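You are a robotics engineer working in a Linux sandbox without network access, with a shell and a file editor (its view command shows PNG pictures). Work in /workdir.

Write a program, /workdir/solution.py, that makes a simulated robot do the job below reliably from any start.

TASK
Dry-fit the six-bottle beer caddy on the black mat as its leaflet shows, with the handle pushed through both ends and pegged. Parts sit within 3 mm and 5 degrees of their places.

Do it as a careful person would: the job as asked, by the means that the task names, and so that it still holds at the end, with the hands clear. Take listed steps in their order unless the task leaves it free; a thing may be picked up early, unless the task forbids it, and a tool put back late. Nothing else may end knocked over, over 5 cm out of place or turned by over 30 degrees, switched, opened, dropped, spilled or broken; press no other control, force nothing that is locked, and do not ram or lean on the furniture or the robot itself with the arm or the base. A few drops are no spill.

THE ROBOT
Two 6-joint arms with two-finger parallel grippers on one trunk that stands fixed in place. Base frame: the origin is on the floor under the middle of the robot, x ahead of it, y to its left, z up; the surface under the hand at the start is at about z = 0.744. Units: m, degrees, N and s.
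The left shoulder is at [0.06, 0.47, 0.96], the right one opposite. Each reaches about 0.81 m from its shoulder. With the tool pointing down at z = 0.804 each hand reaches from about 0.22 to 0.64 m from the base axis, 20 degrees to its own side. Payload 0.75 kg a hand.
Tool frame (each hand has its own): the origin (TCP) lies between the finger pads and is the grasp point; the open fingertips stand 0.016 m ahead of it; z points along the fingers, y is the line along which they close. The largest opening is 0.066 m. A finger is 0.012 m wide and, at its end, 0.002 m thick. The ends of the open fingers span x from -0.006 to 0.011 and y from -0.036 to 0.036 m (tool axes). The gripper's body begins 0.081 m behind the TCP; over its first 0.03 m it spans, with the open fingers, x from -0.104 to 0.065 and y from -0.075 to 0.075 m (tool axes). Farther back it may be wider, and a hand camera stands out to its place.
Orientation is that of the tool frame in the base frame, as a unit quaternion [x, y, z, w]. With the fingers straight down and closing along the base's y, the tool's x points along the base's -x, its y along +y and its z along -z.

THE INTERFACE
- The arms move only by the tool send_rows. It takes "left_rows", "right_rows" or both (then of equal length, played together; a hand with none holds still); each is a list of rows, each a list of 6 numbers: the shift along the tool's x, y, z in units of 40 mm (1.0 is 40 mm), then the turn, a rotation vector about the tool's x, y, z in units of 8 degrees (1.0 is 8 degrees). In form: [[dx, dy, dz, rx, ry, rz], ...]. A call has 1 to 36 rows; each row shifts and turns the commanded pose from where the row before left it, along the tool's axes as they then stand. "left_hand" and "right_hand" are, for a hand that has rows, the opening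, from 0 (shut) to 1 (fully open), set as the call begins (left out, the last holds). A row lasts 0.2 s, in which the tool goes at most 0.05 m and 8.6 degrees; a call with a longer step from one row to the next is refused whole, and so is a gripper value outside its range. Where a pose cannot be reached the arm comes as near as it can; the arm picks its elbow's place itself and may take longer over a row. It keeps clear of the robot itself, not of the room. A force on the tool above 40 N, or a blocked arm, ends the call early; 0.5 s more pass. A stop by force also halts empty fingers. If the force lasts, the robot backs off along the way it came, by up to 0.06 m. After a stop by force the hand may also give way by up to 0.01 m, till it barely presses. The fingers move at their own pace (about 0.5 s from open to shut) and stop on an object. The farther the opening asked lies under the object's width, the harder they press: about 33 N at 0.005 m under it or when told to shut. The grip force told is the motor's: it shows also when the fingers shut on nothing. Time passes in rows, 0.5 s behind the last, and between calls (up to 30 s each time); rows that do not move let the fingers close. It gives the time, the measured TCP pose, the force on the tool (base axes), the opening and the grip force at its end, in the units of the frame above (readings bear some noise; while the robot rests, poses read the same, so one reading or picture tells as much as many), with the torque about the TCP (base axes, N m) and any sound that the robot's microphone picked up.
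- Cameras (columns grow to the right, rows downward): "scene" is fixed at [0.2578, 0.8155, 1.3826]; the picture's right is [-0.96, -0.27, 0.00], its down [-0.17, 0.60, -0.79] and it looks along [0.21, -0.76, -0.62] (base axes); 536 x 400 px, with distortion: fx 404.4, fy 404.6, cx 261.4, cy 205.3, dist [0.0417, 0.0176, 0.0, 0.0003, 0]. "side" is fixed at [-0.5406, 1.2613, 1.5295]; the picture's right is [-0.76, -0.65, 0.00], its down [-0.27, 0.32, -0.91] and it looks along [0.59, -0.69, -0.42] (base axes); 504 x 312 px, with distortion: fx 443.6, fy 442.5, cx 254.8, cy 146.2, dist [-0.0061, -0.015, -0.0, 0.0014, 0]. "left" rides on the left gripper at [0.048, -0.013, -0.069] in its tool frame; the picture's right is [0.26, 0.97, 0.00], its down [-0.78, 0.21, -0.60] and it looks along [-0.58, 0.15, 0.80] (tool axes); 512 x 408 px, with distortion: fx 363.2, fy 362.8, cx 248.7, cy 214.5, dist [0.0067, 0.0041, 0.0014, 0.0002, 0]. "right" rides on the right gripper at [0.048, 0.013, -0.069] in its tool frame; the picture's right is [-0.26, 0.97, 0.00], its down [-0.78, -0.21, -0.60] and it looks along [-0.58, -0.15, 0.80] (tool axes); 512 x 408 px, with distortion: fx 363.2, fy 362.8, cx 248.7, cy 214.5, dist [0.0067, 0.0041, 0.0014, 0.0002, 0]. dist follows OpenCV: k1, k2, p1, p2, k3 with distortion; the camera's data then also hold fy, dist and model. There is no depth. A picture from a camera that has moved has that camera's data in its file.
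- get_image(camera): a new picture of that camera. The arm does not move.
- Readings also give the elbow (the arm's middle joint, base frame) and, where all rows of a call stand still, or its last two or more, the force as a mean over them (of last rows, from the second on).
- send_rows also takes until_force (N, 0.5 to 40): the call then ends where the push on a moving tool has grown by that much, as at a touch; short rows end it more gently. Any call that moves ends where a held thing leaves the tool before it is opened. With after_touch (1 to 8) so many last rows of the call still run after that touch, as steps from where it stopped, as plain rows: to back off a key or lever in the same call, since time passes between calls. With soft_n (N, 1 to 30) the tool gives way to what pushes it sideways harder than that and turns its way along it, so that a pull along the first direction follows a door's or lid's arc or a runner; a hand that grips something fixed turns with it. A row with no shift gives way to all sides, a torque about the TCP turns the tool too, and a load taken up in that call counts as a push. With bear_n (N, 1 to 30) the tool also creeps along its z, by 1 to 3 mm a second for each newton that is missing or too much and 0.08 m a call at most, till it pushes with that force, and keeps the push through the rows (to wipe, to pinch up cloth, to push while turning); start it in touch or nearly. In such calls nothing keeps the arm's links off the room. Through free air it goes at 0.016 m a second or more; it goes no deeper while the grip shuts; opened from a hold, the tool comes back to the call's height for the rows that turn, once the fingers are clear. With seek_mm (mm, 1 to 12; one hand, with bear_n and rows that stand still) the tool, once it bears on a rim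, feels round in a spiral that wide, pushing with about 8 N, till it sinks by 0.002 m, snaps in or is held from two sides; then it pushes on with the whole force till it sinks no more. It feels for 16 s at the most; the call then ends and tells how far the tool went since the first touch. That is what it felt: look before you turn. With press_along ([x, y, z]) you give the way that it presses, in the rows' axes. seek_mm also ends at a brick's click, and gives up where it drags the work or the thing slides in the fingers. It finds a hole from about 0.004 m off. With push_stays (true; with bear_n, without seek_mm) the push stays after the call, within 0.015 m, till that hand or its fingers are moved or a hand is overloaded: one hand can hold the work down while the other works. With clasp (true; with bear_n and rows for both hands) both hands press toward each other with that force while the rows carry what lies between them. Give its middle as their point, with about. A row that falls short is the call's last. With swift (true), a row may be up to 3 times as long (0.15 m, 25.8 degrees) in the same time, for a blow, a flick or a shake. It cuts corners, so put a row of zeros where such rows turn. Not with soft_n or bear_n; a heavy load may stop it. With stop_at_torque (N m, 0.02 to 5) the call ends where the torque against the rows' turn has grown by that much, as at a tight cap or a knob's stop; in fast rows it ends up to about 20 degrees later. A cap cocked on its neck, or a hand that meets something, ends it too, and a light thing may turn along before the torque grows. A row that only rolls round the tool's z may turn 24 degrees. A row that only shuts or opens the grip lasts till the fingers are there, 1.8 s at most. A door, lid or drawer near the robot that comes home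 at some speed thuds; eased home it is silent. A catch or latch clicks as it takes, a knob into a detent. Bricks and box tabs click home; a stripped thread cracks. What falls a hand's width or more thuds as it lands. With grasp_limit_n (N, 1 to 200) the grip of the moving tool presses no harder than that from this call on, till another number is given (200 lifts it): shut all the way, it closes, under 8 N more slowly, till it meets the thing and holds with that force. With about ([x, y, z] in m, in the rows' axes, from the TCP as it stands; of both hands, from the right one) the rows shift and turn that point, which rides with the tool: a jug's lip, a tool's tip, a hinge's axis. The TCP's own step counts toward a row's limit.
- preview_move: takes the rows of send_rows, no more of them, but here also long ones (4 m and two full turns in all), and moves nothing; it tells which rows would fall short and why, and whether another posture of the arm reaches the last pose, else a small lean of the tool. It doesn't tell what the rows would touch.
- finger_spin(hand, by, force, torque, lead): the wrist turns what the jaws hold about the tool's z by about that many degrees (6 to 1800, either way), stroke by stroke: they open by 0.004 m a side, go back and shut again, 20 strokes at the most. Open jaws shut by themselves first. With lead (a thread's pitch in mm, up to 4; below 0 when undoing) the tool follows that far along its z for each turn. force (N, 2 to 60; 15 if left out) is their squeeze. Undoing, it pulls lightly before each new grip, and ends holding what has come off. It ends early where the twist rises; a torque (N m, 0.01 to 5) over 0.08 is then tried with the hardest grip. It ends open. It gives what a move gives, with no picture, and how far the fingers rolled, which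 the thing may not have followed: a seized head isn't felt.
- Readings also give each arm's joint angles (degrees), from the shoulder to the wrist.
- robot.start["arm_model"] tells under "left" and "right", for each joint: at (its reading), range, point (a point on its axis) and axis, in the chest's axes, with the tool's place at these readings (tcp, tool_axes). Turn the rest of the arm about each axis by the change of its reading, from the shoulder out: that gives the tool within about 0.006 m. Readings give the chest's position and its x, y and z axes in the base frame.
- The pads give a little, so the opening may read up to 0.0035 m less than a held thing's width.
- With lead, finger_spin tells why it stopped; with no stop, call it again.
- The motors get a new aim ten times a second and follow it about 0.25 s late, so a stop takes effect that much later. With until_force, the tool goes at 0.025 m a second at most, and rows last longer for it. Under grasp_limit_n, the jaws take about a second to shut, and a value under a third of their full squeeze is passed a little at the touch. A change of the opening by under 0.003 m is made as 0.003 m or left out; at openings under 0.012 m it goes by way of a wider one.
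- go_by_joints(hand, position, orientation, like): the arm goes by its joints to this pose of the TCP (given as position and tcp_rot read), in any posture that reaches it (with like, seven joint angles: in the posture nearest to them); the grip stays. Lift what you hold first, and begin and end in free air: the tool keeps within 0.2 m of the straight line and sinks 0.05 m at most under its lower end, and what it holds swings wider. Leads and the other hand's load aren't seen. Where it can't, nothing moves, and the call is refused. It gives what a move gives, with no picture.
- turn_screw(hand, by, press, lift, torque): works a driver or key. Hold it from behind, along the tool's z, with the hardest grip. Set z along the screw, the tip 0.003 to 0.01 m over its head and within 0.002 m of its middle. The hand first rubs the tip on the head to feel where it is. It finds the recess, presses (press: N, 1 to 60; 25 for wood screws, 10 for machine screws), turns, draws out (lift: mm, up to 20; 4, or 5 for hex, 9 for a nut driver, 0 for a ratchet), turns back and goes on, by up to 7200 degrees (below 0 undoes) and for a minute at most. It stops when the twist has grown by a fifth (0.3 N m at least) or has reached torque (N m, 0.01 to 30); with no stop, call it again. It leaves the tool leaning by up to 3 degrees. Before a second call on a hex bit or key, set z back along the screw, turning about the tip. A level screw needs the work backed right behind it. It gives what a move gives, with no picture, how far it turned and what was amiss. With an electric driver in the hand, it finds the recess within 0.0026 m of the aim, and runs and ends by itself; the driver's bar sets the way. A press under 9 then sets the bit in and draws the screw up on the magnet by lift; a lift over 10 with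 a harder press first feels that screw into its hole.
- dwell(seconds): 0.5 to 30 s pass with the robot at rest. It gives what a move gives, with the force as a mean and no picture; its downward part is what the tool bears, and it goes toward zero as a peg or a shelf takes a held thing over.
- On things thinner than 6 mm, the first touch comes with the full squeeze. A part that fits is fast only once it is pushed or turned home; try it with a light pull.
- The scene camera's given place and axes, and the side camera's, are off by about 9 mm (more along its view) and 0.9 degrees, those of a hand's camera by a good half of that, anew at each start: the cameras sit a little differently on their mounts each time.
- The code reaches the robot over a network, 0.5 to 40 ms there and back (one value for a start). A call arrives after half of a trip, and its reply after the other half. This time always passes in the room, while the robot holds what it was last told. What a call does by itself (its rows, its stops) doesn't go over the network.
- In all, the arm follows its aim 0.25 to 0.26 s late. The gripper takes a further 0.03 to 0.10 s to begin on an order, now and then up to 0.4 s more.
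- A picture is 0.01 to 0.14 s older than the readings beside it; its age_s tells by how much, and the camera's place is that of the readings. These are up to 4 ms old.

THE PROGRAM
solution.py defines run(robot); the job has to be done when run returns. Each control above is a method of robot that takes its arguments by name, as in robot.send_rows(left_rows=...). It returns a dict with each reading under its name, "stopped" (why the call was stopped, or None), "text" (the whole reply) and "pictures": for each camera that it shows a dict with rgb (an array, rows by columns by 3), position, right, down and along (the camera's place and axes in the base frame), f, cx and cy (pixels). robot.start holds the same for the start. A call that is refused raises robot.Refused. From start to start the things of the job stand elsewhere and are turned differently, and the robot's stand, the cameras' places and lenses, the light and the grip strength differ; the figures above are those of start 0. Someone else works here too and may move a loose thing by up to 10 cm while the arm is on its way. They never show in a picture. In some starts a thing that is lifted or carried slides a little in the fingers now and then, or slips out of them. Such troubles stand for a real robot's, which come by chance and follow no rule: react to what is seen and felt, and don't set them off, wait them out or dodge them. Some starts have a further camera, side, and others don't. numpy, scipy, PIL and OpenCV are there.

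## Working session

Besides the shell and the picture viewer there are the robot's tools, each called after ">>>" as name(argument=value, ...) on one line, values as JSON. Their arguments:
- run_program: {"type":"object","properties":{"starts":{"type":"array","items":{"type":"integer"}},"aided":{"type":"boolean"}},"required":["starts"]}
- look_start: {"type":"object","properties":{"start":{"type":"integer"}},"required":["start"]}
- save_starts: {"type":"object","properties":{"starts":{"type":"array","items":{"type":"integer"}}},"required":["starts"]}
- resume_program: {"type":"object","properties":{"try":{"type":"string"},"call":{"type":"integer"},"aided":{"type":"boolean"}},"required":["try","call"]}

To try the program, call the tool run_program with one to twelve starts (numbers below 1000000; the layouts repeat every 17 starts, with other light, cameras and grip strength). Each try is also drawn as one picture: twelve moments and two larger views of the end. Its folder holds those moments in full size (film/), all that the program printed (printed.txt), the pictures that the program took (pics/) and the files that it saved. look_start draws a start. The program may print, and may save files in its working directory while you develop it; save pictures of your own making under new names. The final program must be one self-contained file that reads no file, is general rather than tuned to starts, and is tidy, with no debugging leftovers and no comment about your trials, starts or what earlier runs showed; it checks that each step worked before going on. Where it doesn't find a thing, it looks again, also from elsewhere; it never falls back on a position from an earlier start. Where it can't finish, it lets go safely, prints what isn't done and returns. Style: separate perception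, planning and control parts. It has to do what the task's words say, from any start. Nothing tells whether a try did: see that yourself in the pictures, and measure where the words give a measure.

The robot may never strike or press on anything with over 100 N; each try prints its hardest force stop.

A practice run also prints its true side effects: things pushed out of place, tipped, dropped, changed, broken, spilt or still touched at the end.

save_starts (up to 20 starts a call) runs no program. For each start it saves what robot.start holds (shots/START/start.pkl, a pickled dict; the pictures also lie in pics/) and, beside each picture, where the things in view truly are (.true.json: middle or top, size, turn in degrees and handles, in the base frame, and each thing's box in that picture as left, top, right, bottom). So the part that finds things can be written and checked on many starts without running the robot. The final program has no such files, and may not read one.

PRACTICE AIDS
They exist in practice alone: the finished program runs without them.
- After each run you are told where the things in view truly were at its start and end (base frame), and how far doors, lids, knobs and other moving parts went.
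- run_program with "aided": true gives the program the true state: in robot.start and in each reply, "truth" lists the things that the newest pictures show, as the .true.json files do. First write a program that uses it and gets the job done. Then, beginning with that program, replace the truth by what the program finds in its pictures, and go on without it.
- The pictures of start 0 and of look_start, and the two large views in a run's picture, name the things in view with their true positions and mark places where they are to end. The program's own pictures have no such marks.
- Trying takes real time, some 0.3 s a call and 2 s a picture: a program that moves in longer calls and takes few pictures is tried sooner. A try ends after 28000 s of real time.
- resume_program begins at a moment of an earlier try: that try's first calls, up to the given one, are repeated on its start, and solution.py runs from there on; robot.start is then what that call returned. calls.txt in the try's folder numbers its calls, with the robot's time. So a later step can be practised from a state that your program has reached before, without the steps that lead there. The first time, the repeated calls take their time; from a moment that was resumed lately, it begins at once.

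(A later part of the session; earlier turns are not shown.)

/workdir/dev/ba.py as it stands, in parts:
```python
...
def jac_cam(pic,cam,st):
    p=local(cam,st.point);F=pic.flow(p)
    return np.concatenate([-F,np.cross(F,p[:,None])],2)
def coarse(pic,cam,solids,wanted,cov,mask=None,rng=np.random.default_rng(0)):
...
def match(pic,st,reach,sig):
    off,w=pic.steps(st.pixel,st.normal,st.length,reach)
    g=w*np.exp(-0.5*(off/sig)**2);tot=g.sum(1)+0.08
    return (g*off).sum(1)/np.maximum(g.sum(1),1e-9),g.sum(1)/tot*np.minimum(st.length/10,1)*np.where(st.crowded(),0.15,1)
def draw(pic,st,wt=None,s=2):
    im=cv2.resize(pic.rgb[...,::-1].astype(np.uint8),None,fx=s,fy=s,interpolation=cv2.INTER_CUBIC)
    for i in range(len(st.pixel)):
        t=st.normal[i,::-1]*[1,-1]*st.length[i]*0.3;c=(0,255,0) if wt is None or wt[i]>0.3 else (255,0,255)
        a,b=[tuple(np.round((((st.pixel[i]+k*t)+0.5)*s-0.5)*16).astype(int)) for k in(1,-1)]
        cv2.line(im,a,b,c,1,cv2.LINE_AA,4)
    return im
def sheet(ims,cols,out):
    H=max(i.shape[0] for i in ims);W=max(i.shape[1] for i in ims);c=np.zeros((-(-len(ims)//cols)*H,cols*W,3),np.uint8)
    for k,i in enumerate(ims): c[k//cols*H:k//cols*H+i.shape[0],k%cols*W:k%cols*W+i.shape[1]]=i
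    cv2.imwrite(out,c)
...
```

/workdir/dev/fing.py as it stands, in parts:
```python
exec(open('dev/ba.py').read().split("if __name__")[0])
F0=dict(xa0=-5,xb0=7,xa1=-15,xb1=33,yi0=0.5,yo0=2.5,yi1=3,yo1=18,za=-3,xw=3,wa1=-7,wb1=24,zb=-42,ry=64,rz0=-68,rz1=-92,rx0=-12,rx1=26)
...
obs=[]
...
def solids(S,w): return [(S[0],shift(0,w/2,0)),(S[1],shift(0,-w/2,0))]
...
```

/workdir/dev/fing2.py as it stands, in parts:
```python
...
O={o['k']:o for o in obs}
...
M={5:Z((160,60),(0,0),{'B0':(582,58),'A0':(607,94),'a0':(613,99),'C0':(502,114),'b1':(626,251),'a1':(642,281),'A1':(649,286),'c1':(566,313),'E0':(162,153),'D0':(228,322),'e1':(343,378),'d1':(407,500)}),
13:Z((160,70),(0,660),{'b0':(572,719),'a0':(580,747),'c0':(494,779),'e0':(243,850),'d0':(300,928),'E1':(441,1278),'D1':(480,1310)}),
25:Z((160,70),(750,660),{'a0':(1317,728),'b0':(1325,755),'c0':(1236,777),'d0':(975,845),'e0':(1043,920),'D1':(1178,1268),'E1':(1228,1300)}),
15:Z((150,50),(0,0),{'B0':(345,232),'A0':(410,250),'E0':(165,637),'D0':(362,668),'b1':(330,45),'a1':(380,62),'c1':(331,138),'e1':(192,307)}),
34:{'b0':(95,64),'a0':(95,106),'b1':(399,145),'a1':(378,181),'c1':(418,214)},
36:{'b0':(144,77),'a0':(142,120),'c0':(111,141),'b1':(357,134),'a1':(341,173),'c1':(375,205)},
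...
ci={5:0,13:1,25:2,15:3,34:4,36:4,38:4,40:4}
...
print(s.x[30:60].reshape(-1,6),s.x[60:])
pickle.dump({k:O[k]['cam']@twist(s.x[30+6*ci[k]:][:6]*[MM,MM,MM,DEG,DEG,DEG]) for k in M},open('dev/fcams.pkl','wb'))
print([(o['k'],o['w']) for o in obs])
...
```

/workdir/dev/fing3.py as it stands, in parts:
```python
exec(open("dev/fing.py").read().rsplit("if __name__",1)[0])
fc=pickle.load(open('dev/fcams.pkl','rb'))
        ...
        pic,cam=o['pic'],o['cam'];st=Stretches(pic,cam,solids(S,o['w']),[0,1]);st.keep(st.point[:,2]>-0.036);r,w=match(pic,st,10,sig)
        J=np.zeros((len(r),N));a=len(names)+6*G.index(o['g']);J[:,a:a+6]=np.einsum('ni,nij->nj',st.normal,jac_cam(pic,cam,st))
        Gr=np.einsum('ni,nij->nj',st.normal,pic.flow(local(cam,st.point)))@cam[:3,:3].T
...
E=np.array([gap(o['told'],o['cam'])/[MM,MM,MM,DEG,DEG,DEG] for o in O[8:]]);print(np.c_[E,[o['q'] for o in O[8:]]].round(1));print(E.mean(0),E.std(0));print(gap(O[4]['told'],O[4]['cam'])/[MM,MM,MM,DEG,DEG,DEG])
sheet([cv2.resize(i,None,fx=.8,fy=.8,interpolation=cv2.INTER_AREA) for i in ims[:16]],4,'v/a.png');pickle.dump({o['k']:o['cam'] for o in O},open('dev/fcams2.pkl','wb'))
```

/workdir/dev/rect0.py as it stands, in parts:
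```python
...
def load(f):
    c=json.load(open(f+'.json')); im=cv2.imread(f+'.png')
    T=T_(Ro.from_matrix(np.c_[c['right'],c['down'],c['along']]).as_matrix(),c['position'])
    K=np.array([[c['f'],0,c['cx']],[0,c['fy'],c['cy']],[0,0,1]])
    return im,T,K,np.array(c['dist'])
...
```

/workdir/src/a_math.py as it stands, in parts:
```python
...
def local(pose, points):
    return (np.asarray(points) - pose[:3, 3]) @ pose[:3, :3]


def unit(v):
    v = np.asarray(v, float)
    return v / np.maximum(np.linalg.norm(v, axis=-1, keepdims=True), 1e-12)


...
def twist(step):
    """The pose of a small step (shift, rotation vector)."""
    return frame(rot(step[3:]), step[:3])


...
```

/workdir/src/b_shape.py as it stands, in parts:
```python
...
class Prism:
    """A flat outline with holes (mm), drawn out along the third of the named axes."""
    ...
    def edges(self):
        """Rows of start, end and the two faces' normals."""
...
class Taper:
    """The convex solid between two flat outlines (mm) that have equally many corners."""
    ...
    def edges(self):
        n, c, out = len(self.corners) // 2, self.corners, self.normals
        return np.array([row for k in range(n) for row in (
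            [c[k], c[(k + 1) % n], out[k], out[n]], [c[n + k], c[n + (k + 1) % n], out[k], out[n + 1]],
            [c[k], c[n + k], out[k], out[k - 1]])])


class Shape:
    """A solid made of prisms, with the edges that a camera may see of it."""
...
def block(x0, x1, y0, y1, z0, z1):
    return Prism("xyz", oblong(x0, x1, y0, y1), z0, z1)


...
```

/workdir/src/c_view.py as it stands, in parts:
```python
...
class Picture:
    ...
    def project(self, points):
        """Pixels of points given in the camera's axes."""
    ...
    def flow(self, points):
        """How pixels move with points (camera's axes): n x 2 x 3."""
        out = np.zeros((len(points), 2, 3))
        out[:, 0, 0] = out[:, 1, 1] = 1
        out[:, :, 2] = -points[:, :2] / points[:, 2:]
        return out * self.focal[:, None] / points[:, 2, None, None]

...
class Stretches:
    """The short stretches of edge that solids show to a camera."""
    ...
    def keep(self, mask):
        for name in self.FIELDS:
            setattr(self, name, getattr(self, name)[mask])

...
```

View /workdir/v/a.png

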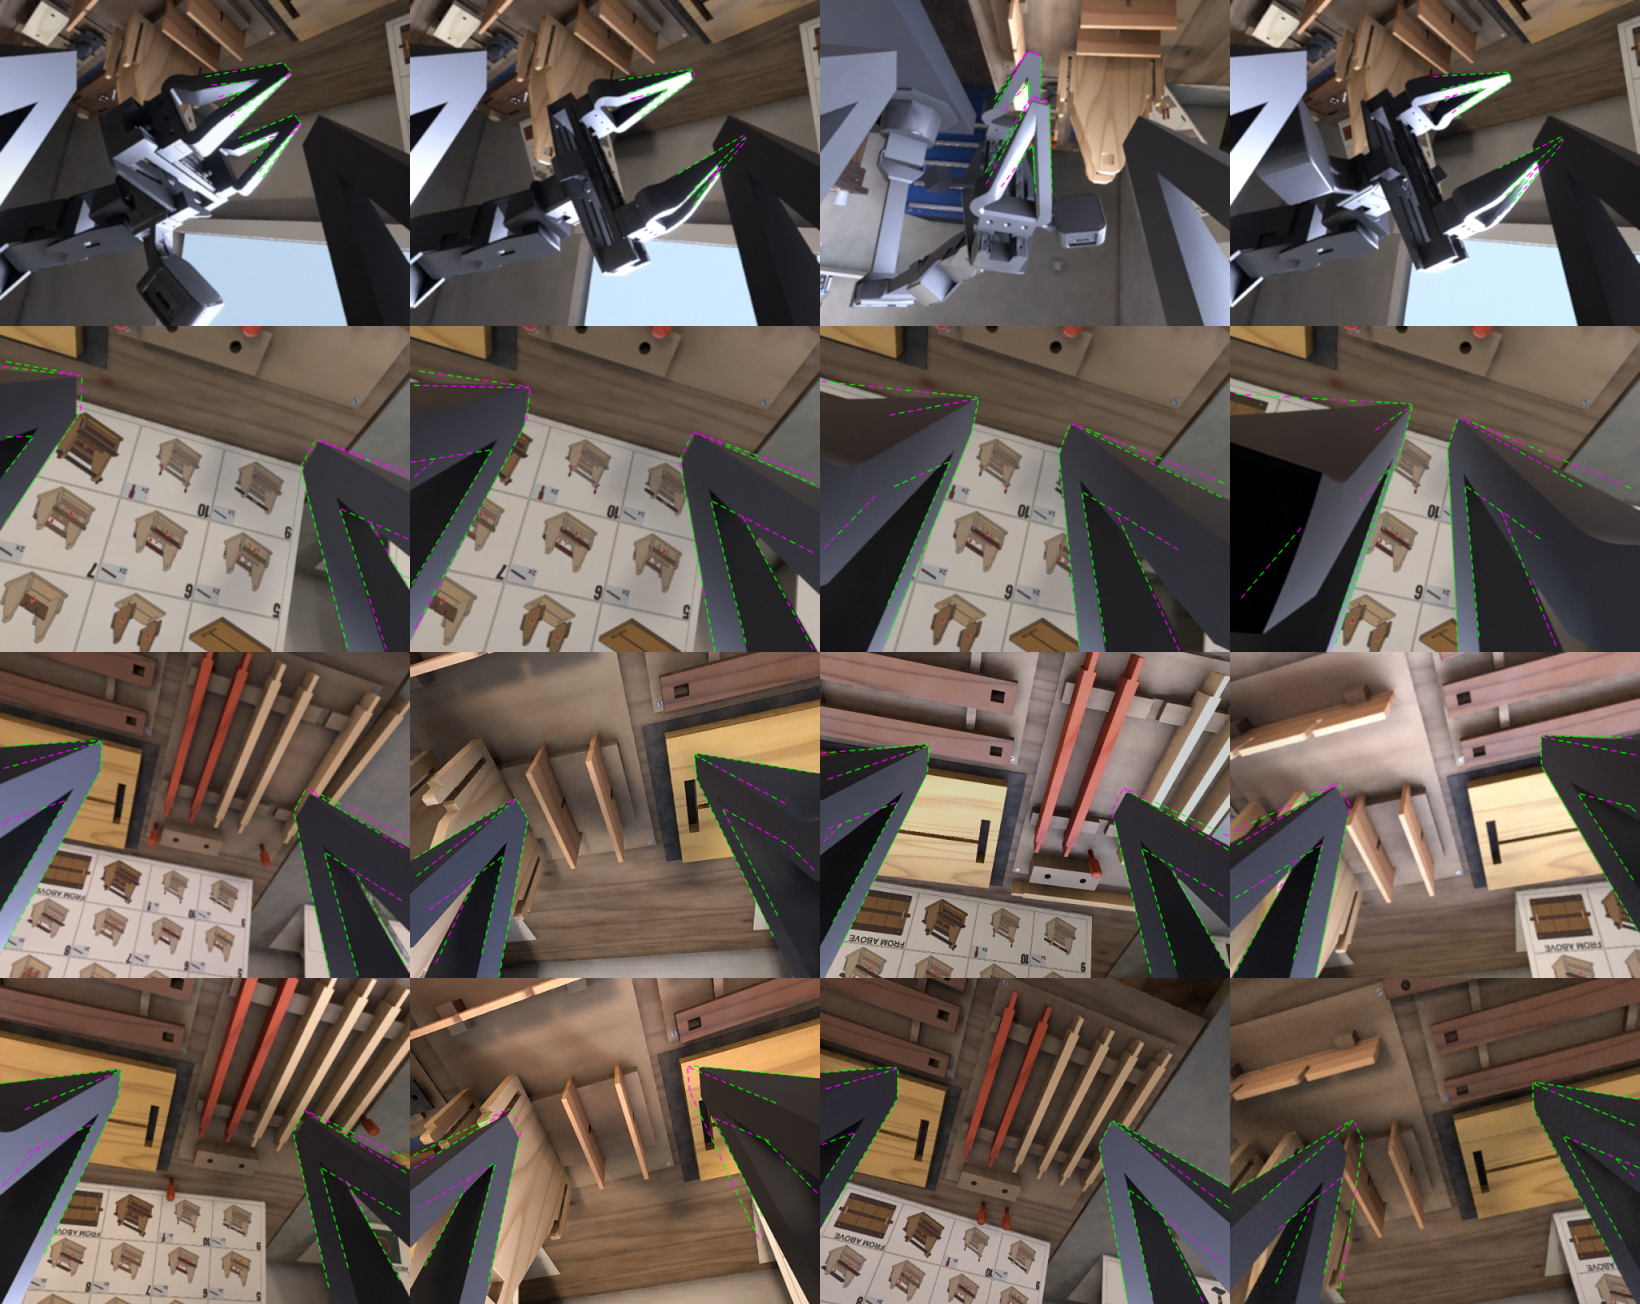

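```bash
cd /workdir && python - <<'EOF'
import cv2,numpy as np
c=[]
for f in ('048','052'):
    i=cv2.imread(f'runs/005_start4/pics/{f}_left.png');i=np.clip(255*(i/130.)**0.6,0,255).astype(np.uint8);c.append(cv2.resize(i,None,fx=2,fy=2,interpolation=cv2.INTER_CUBIC))
cv2.imwrite('v/a.png',np.vstack(c))
EOF
```

```text
(no output)
```

View /workdir/v/a.png

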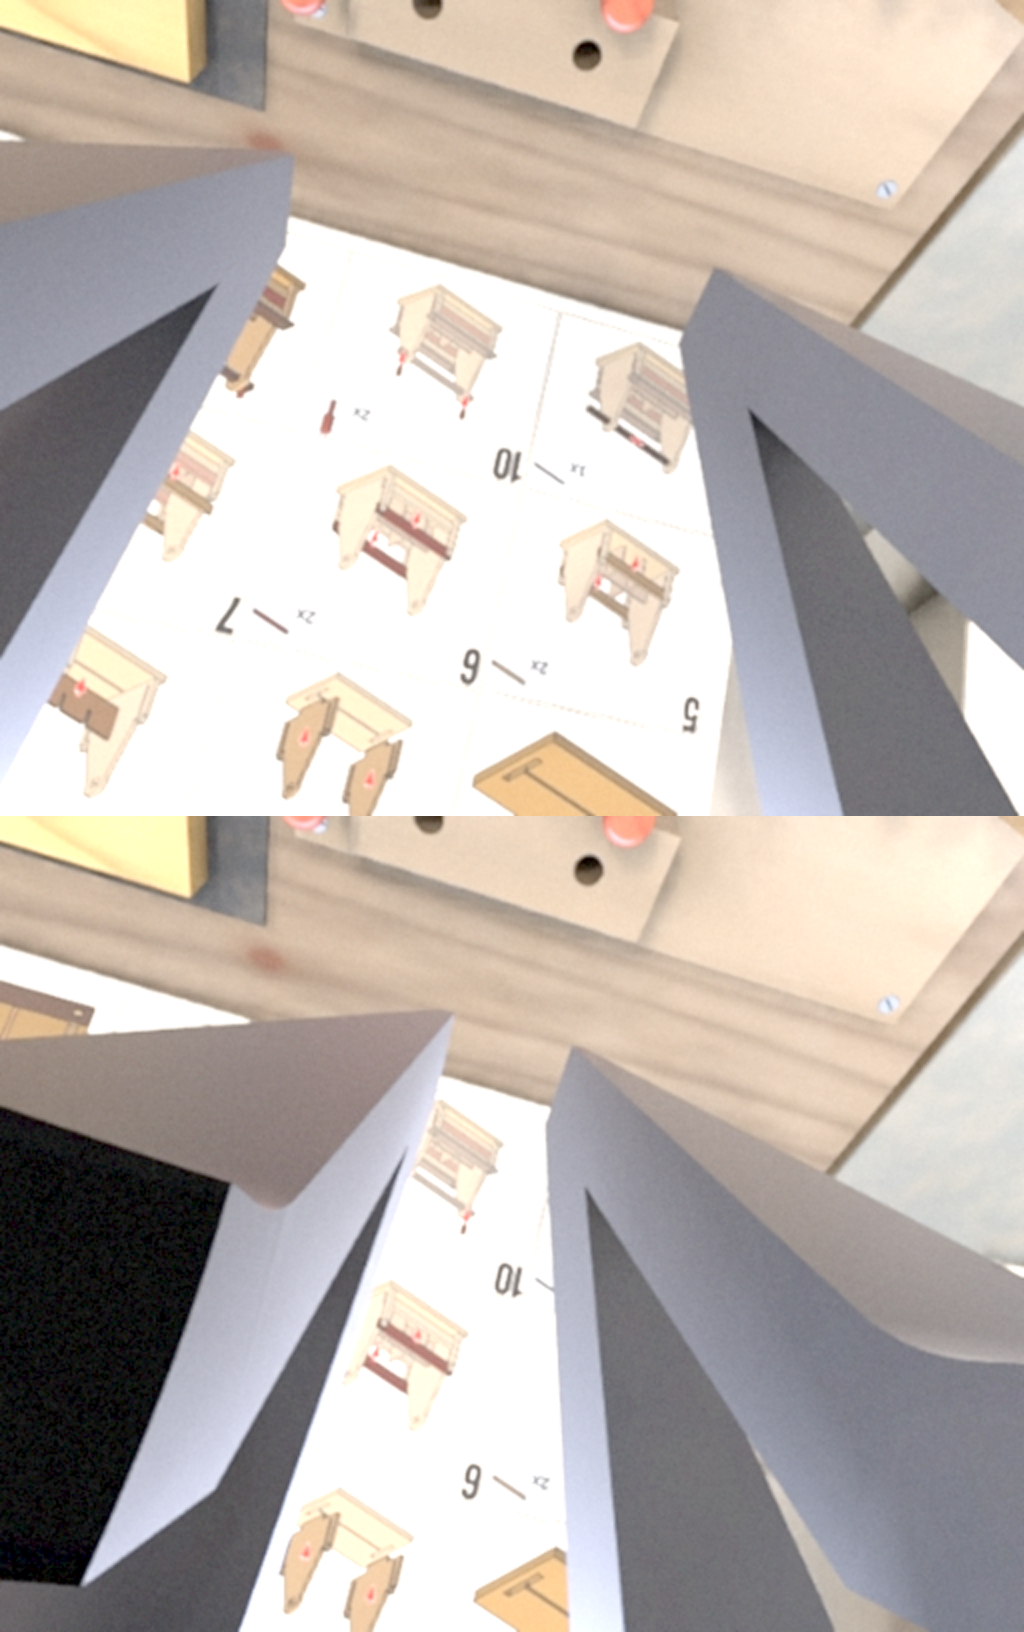

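```bash
cd /workdir && cat > dev/fing4.py <<'EOF'
src=open("dev/fing2.py").read();exec(src[:src.index("P={'a'")])
def Z2(d): return [(n,(np.array(v)+0.5)/2-0.5) for n,v in d]
del M[34],M[38]
M[36]=dict(Z2([('b0',(293,156)),('a0',(285,242)),('c0',(218,283)),('b1',(714,268)),('a1',(680,345)),('c1',(749,408))]))
M[40]=dict(Z2([('b0',(454,197)),('c0',(406,331)),('b1',(573,230)),('a1',(547,308)),('c1',(586,370))]))
LN={36:Z2([('b0',(0,222)),('B0',(0,139)),('a0',(0,783)),('e0',(0,410)),('d0',(0,655)),('b1',(1024,474)),('B1',(1024,407)),('a1',(763,816)),('d1',(843,816)),('e1',(1024,668)),('D1',(840,497)),('D1',(1018,816))]),
40:Z2([('b0',(300,375)),('B0',(0,223)),('a0',(239,816)),('e0',(218,672)),('b1',(850,495)),('B1',(1000,444)),('a1',(571,816)),('d1',(625,816)),('e1',(848,769)),('D1',(745,620)),('D1',(832,816))])}
P=dict(xa0=-2,xb0=7.6,xa1=-22,xb1=23,yi0=0.2,yo0=2.2,yi1=6.5,yo1=23,za=-2,xw=1.5,wa1=-14,wb1=15,zb=-55,xe=18,yb=25);N=list(P)
def pt(p,n,z=None):
    L=lambda a,b,z,z0=16:a+(b-a)*(z-z0)/(-45-z0);c=n.lower()
    if z is None: z={'a':16,'b':16,'c':p['za'],'d':p['zb'],'e':p['zb']}[c]
    x={'a':L(p['xa0'],p['xa1'],z),'b':L(p['xb0'],p['xb1'],z),'c':p['xw'],'d':L(p['xw'],p['wa1'],z,p['za']),'e':L(p['xw'],p['wb1'],z,p['za']) if z>-50 else p['xe']}[c]
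    return [x,L(p['yi0'],p['yi1'],z) if n==c else (L(p['yo0'],p['yo1'],z) if z>-50 else p['yb']),z]
def proj(k,cam,p,s): o=O[k];q=np.array(p)*MM;q[1]=s*(q[1]+o['w']/2);return o['pic'].project(local(cam,q))
sg={5:1,13:-1,25:1,15:1,36:-1,40:-1};ci={5:0,13:1,25:2,15:3,36:4,40:4};n0=len(N);U=np.array([MM,MM,MM,DEG,DEG,DEG])
def res(x):
    p=dict(zip(N,x));r=[]
    for k in M:
        cam=O[k]['cam']@twist(x[n0+6*ci[k]:][:6]*U)
        for n,v in M[k].items(): r+=list(proj(k,cam,pt(p,n[0]),sg[k]*(1-2*int(n[1])))-v)
        for n,v in LN.get(k,[]):
            a,b=[proj(k,cam,pt(p,n[0],z),sg[k]*(1-2*int(n[1]))) for z in(-5,-25)];t=unit(b-a);r.append((v-a)@[t[1],-t[0]])
    return np.r_[r,x[n0:n0+24]/np.tile([15,15,15,3,3,3],4),x[n0+24:]/[4,4,8,.5,.5,.5],(p['xa0']+2)*5]
s=least_squares(res,np.r_[list(P.values()),np.zeros(30)],loss='soft_l1');print(s.fun[:-31].round(1));print(' '.join('%s=%.2f,'%a for a in zip(N,s.x)));print(s.x[n0:].reshape(-1,6))
pickle.dump({k:O[k]['cam']@twist(s.x[n0+6*ci[k]:][:6]*U) for k in (5,13,25,15,34,36,38,40) for _ in [ci.setdefault(34,4),ci.setdefault(38,4)]} if 0 else {k:O[k]['cam']@twist(s.x[n0+6*ci.get(k,4):][:6]*U) for k in (5,13,25,15,34,36,38,40)},open('dev/fcams.pkl','wb'))
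pickle.dump(dict(zip(N,s.x)),open('dev/fpar.pkl','wb'))
EOF
python dev/fing4.py
```

```text
[ 0.7 -0.2  1.5  0.5 -0.3 -0.1 -1.   0.2 -0.6 -0.6  1.2  0.2 -1.  -0.8  0.3  0.5 -0.5  1.2  0.3 -1.1  1.   0.  -1.1  0.1  0.4  0.1 -0.2  0.4  0.3  0.  -1.2  0.1  0.
 -0.1 -0.5  0.1  1.  -0.6 -0.3 -0.4 -0.6 -0.1  0.4 -0.   0.9 -0.3  0.1  0.6 -0.1  0.3 -0.2 -0.1  0.7  0.2 -0.3 -0.1 -0.3 -0.7  0.2  0.9 -0.3  0.6 -0.9 -0.   0.4 -0.6
  0.4 -0.1  0.1 -0.9 -0.4  0.6  0.   0.4  0.6 -0.6 -0.2 -2.  -1.   0.2  3.7 -1.4  0.8  0.2 -0.4 -7.8  1.8  0.5  1.3  1.4 -2.3 -0.1 -0.3  0.3  0.7 -1.   0.5 -0.1 -0.1
  0.3 -0.2  0.5 -0.3 -7.6 -6.3  0.9 -9.6  6.1 -0.2  0.8 -0.2 -1.5 -0.4]
xa0=-1.99, xb0=7.74, xa1=-25.49, xb1=19.50, yi0=0.22, yo0=1.07, yi1=6.52, yo1=25.78, za=-1.66, xw=1.03, wa1=-15.32, wb1=9.18, zb=-53.83, xe=17.43, yb=24.41,
[[ -6.04   14.607  16.628  -0.179  -0.496  -3.343]
 [-13.447  10.203  19.605  -0.9     1.142  -2.448]
 [ -9.25    9.458  18.78   -0.805  -0.068  -2.133]
 [  0.174  10.331  19.071  -1.593   1.185  -1.203]
 [ -0.048   5.296  16.297   0.428   0.328  -0.247]]
```

```bash
cd /workdir && python - <<'EOF'
s=open('dev/fing4.py').read()
s=s.replace("xe=18,yb=25)","xe=18,yb=25,dw=0,sx=0,so=0,ax=0,az=0)").replace("    return [x,L(p['yi0'],p['yi1'],z) if n==c else (L(p['yo0'],p['yo1'],z) if z>-50 else p['yb']),z]","    return [x,L(p['yi0'],p['yi1'],z)+p['sx']*x if n==c else (L(p['yo0'],p['yo1'],z)+p['so']*x if z>-50 else p['yb']),z]")
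s=s.replace("q[1]=s*(q[1]+o['w']/2);","q[1]=s*(q[1]+o['w']/2+(k==40)*PP['dw']*MM);q[0]+=s*PP['ax']*MM;q[2]+=s*PP['az']*MM;").replace("p=dict(zip(N,x));r=[]","p=dict(zip(N,x));r=[];PP.update(p)").replace("def pt(","PP={}\ndef pt(")
s=s.replace("print(s.fun[:-31].round(1));","f=s.fun[:-31];print([(n,f[-43+2*j-0+0:][:2].round(1).tolist()) for j,n in enumerate([])]);lab=[(k,n,c) for k in (36,40) for n,c in [(n,c) for n in M[k] for c in 'uv']+[(n,'L') for n,v in LN[k]]];print([(l,round(float(v),1)) for l,v in zip(lab,f[-len(lab):]) if abs(v)>1.2]);")
open('dev/fing4.py','w').write(s)
EOF
python dev/fing4.py
```

```text
[]
[((36, 'a1', 'v'), -1.8), ((36, 'b1', 'L'), -5.0), ((36, 'D1', 'L'), -1.6), ((40, 'c0', 'v'), -1.8), ((40, 'b0', 'L'), -2.9), ((40, 'a0', 'L'), -3.6), ((40, 'e0', 'L'), 2.9), ((40, 'b1', 'L'), -3.4), ((40, 'B1', 'L'), 3.0)]
xa0=-1.99, xb0=8.61, xa1=-26.85, xb1=20.37, yi0=2.50, yo0=2.14, yi1=8.91, yo1=30.15, za=-2.93, xw=1.23, wa1=-14.68, wb1=9.65, zb=-58.11, xe=18.63, yb=27.57, dw=-1.62, sx=-0.02, so=0.12, ax=0.02, az=-0.39,
[[-11.695  18.524   4.592  -0.061  -0.039  -3.512]
 [-19.332  14.128   7.239  -0.506   1.385  -2.284]
 [-12.125  10.182   6.246  -1.277  -0.453  -2.214]
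 [ -2.246  14.498   7.453  -1.351   1.504  -1.239]
 [  0.453   6.249   8.429   0.053   0.031  -0.02 ]]
```

```bash
cd /workdir && cat > dev/fing5.py <<'EOF'
exec(open("dev/fing.py").read().rsplit("if __name__",1)[0])
fc=pickle.load(open('dev/fcams.pkl','rb'));fc[42]=fc[44]=fc[40]
P=dict(xa0=-2,xb0=8.4,xa1=-26.8,xb1=20.4,yi0=1.5,yo0=2.8,yi1=8,yo1=28,za=-2.9,xw=1.2,wa1=-14.7,wb1=9.65,so=0.1,sx=0)
def finger(p,s):
    class O: pass
    o=O();o.__dict__.update(p);zt=16;Z=-45
    L=lambda a,b,z:a+(b-a)*(z-zt)/(Z-zt)
    def sec(x0,x1,z): yi,yo=L(o.yi0,o.yi1,z),L(o.yo0,o.yo1,z);return [(x0,s*(yi+o.sx*(x0-3)),z),(x1,s*(yi+o.sx*(x1-3)),z),(x1,s*(yo+o.so*(x1-3)),z),(x0,s*(yo+o.so*(x0-3)),z)]
    xa=lambda z:L(o.xa0,o.xa1,z);xb=lambda z:L(o.xb0,o.xb1,z)
    sh=Shape([Taper(sec(xa(zt),xb(zt),zt),sec(xa(o.za),xb(o.za),o.za)),Taper(sec(xa(o.za),o.xw,o.za),sec(xa(Z),o.wa1,Z)),Taper(sec(o.xw,xb(o.za),o.za),sec(o.wb1,xb(Z),Z))])
    z=sh.edges[:,:2,2];keep=~((np.abs(z[:,0]-z[:,1])<1e-6)&(z[:,0]<0.01))
    sh.edges=sh.edges[keep];sh.soft=sh.soft[keep];return sh
names=list(P)
O=[dict(o,cam=fc[o['k']],told=o['cam'],g=('own' if o['own'] else o['k']),dw=0) for o in obs if o['k'] in fc]
for o in O:
    if o['own']: o['dw']=(1-(o['w']/0.0659))*-0.005+0.002
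    else: o['dw']=0.002
G=list(dict.fromkeys(o['g'] for o in O));N=len(names)+6*len(G)+len(O);P1=dict(P)
for it,sig in enumerate((8,8,6,6,5,4,4,3,3,2.5,2,1.5,1.2,1,0.8,0.8)):
    S=[finger(P,1),finger(P,-1)];dS={}
    for n in names:
        q=dict(P);q[n]+=0.001;dS[n]=[(finger(q,s).edges[:,:2]-S[i].edges[:,:2])/0.001 for i,s in enumerate((1,-1))]
    H=np.zeros((N,N));g=np.zeros(N);ims=[];rs=[];seen=set()
    for oi,o in enumerate(O):
        pic,cam=o['pic'],o['cam'];st=Stretches(pic,cam,solids(S,o['w']+o['dw']),[0,1]);st.keep(st.point[:,2]>-0.032);r,w=match(pic,st,14 if o['own'] else 3,sig if o['own'] else min(sig,1.2))
        J=np.zeros((len(r),N));a=len(names)+6*G.index(o['g']);J[:,a:a+6]=np.einsum('ni,nij->nj',st.normal,jac_cam(pic,cam,st))
        Gr=np.einsum('ni,nij->nj',st.normal,pic.flow(local(cam,st.point)))@cam[:3,:3].T
        o['j']=N-len(O)+(oi if o['own'] else 4);J[:,o['j']]=Gr[:,1]*(0.5-st.owner)
        for i in (0,1):
            m=st.owner==i
            for ni,n in enumerate(names):
                d=dS[n][i][st.edge[m]];s=st.share[m,None];J[m,ni]=np.sum(Gr[m]*(d[:,0]*(1-s)+d[:,1]*s),1)
        w=w/0.7**2;H+=(J.T*w)@J;g+=J.T@(w*r);rs.append(np.sqrt(np.sum(w*r*r)/w.sum()));o['q']=w.mean()/2
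        if o['g'] not in seen:
            seen.add(o['g']);pr=1/np.array([.004,.004,.008]+[.01]*3 if o['own'] else [.03]*3+[.06]*3)**2
            H[a:a+6,a:a+6]+=np.diag(pr);g[a:a+6]-=pr*gap(o['told'],cam)
        k=N-len(O)+oi;pr=1/.003**2 if oi!=4 else 1/.0001**2;H[k,k]+=pr;g[k]-=pr*o['dw']
        ims.append(draw(pic,st,w/2,s=1))
    n=len(names);H[:n,:n]+=np.eye(n)/25;g[:n]-=np.array([P[k]-P1[k] for k in names])/25
    H[0,0]+=100;g[0]-=100*(P['xa0']+2)
    d=np.linalg.solve(H,g)
    for ni,n in enumerate(names): P[n]+=d[ni]
    for o in O: o['cam']=o['cam']@twist(d[len(names)+6*G.index(o['g']):][:6]);o['dw']+=d[o['j']]
print(np.array(rs),' '.join('%s=%.2f,'%(n,P[n]) for n in names))
for o in O: print(o['k'],o['w'],round(o['dw']*1000,2),gap(o['told'],o['cam'])/[MM,MM,MM,DEG,DEG,DEG],o['q'].round(2))
sheet(ims[4:],3,'v/a.png');pickle.dump((P,{o['k']:o['cam'] for o in O}),open('dev/fcams2.pkl','wb'))
EOF
python dev/fing5.py
```

```text
[0.614 0.473 0.535 0.641 0.898 0.496 0.454 0.403 0.47  0.613] xa0=-2.00, xb0=8.92, xa1=-25.18, xb1=20.23, yi0=3.51, yo0=4.78, yi1=10.13, yo1=31.49, za=-3.58, xw=1.69, wa1=-13.82, wb1=9.32, so=0.18, sx=0.01,
5 0.0659 0.03 [-11.524  15.432  -7.22   -1.183  -0.904  -3.005] 0.64
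13 0.0659 0.03 [-12.058  23.923   0.477   1.449  -0.479  -2.77 ] 0.63
15 0.0659 0.03 [-3.527 22.246 -1.031 -0.573  1.67  -1.659] 0.7
25 0.0659 0.03 [-58.424  12.401 -18.525  -3.398   6.353  -2.158] 0.59
34 0.0659 0.03 [ 0.11   6.337  7.438  0.118  0.322 -0.091] 0.79
36 0.046 -1.89 [ 0.11   6.337  7.438  0.118  0.322 -0.091] 0.88
38 0.026 -4.14 [ 0.11   6.337  7.438  0.118  0.322 -0.091] 0.9
40 0.0129 -5.57 [ 0.11   6.337  7.438  0.118  0.322 -0.091] 0.91
42 0.0061 -6.65 [ 0.585  6.179  7.285  0.158  0.389 -0.046] 0.79
44 0.0 -9.89 [ 0.617  5.982  7.344  0.052  0.314 -0.109] 0.86
```

View /workdir/v/a.png

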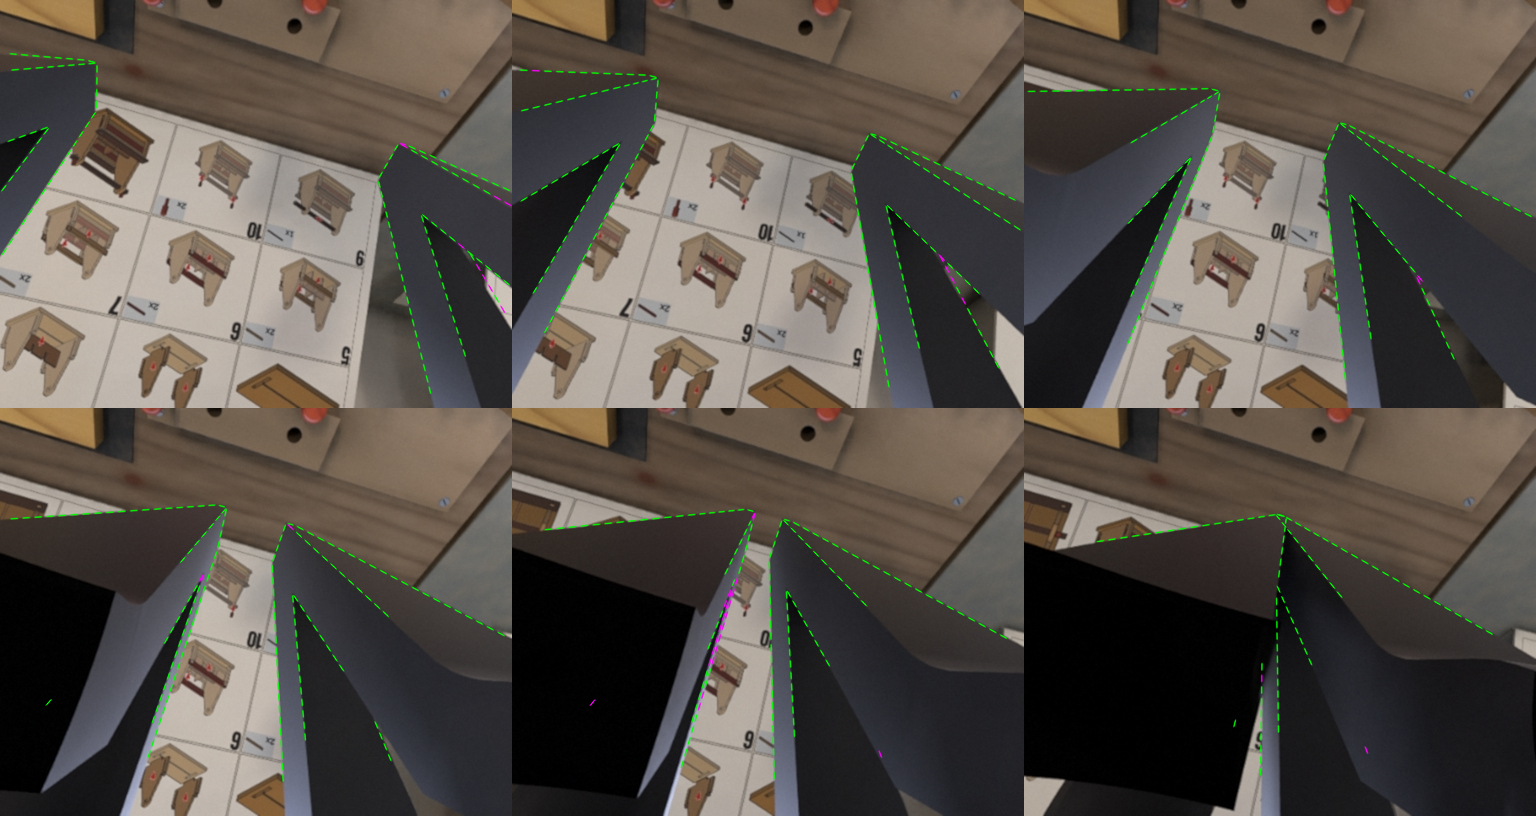

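```bash
cd /workdir && cat > dev/hand0.py <<'EOF'
def finger_shape(side):
    def section(x0, x1, z):
        back = 16 - z
        inner = side * 0.1085 * back
        outer = [side * (1.15 + 0.438 * back + 0.18 * (x - 3.2)) for x in (x0, x1)]
        return [(x0, inner, z), (x1, inner, z), (x1, outer[1], z), (x0, outer[0], z)]
    def flanks(z):
        return -1.3 - 0.38 * (16 - z), 8.55 + 0.185 * (16 - z)
    apex, root = -1.6, -36
    (a0, b0), (a1, b1), (a2, b2) = flanks(16), flanks(apex), flanks(root)
    shape = Shape([Taper(section(a0, b0, 16), section(a1, b1, apex)),
                   Taper(section(a1, 2, apex), section(a2, a2 + 2 - a1, root)),
                   Taper(section(2, b1, apex), section(b2 + 2 - b1, b2, root))])
    z = shape.edges[:, :2, 2]
    keep = (np.ptp(z, axis=1) > MM) | (z[:, 0] > 0.01)
    shape.edges, shape.soft = shape.edges[keep], shape.soft[keep]
    return shape
EOF
cat > dev/fing6.py <<'EOF'
exec(open("dev/fing.py").read().rsplit("if __name__",1)[0]);exec(open('dev/hand0.py').read())
S=[finger_shape(1),finger_shape(-1)];ims=[]
mount=twist(np.array([0,.006,.016,0,0,0]))
a=np.radians(25)
def d405(): return Shape([Prism('xzy',[(-82+u*np.cos(a)-v*np.sin(a),-105-u*np.sin(a)*-1*-1+v*np.cos(a)*1) for u,v in ((-21,-12),(21,-12),(21,12),(-21,12))],-21,21)])
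body=[Shape([block(-22,20,-64,64,-100,-72)]),Shape([block(45,67,3,23,-92,-68)]),Shape([block(-104,-58,-21,21,-126,-84)]),Shape([block(-25,25,-25,25,-160,-100)])]
base=[Shape([block(-28,26,5,26,-72,-36)]),Shape([block(-28,26,-26,-5,-72,-36)])]
for o in obs[:9]:
    pic=o['pic'];cam=o['cam']@twist(np.array([-.008,.012,.017,0,0,-.04]));so=solids(S,o['w'])
    cam=coarse(pic,cam,so,[0,1],np.diag([.004]*3+[.012]*3)**2)
    for sig in(2,2,1.5,1,1):
        st=Stretches(pic,cam,so,[0,1]);r,w=match(pic,st,5,sig);J=np.einsum('ni,nij->nj',st.normal,jac_cam(pic,cam,st))
        cam=cam@twist(np.linalg.solve((J.T*w)@J+np.diag([1e5]*3+[1e4]*3),J.T@(w*r)))
    print(o['k'],gap(o['cam'],cam)/[MM,MM,MM,DEG,DEG,DEG],w.mean())
    al=so+[(b,np.eye(4)) for b in body]+solids(base,o['w']);pic.rgb=np.clip(255*(pic.rgb/200)**.6,0,255)
    ims.append(draw(pic,Stretches(pic,cam,al,range(len(al))),s=2)[80:816,60:800])
sheet([cv2.resize(ims[i],None,fx=.8,fy=.8,interpolation=cv2.INTER_AREA) for i in (0,1,3,4,5,7)],3,'v/a.png')
EOF
python dev/fing6.py
```

```text
5 [-3.888 13.04  11.78  -0.546 -1.549 -2.754] 0.6786342569235247
7 [ 0.403 20.308 15.561  0.239  0.874 -2.396] 0.5350235856145624
10 [-6.481 15.341 20.999  0.411 -0.336 -2.705] 0.673352879889262
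13 [ 0.795  9.601 15.821 -0.856 -1.812 -3.084] 0.5903584519488172
15 [-0.523 15.021 23.527 -0.26   1.288 -1.354] 0.7132075553585707
18 [-7.435 11.781 11.899 -0.709 -0.594 -2.428] 0.8211009896090238
22 [-17.375  25.374  12.326   1.942   1.535  -3.593] 0.5924422355973082
25 [-7.846 12.1   13.604 -0.769 -0.594 -2.657] 0.5910202762650183
30 [-4.222  9.421 13.403 -1.29  -1.407 -2.212] 0.7055213460657332
```

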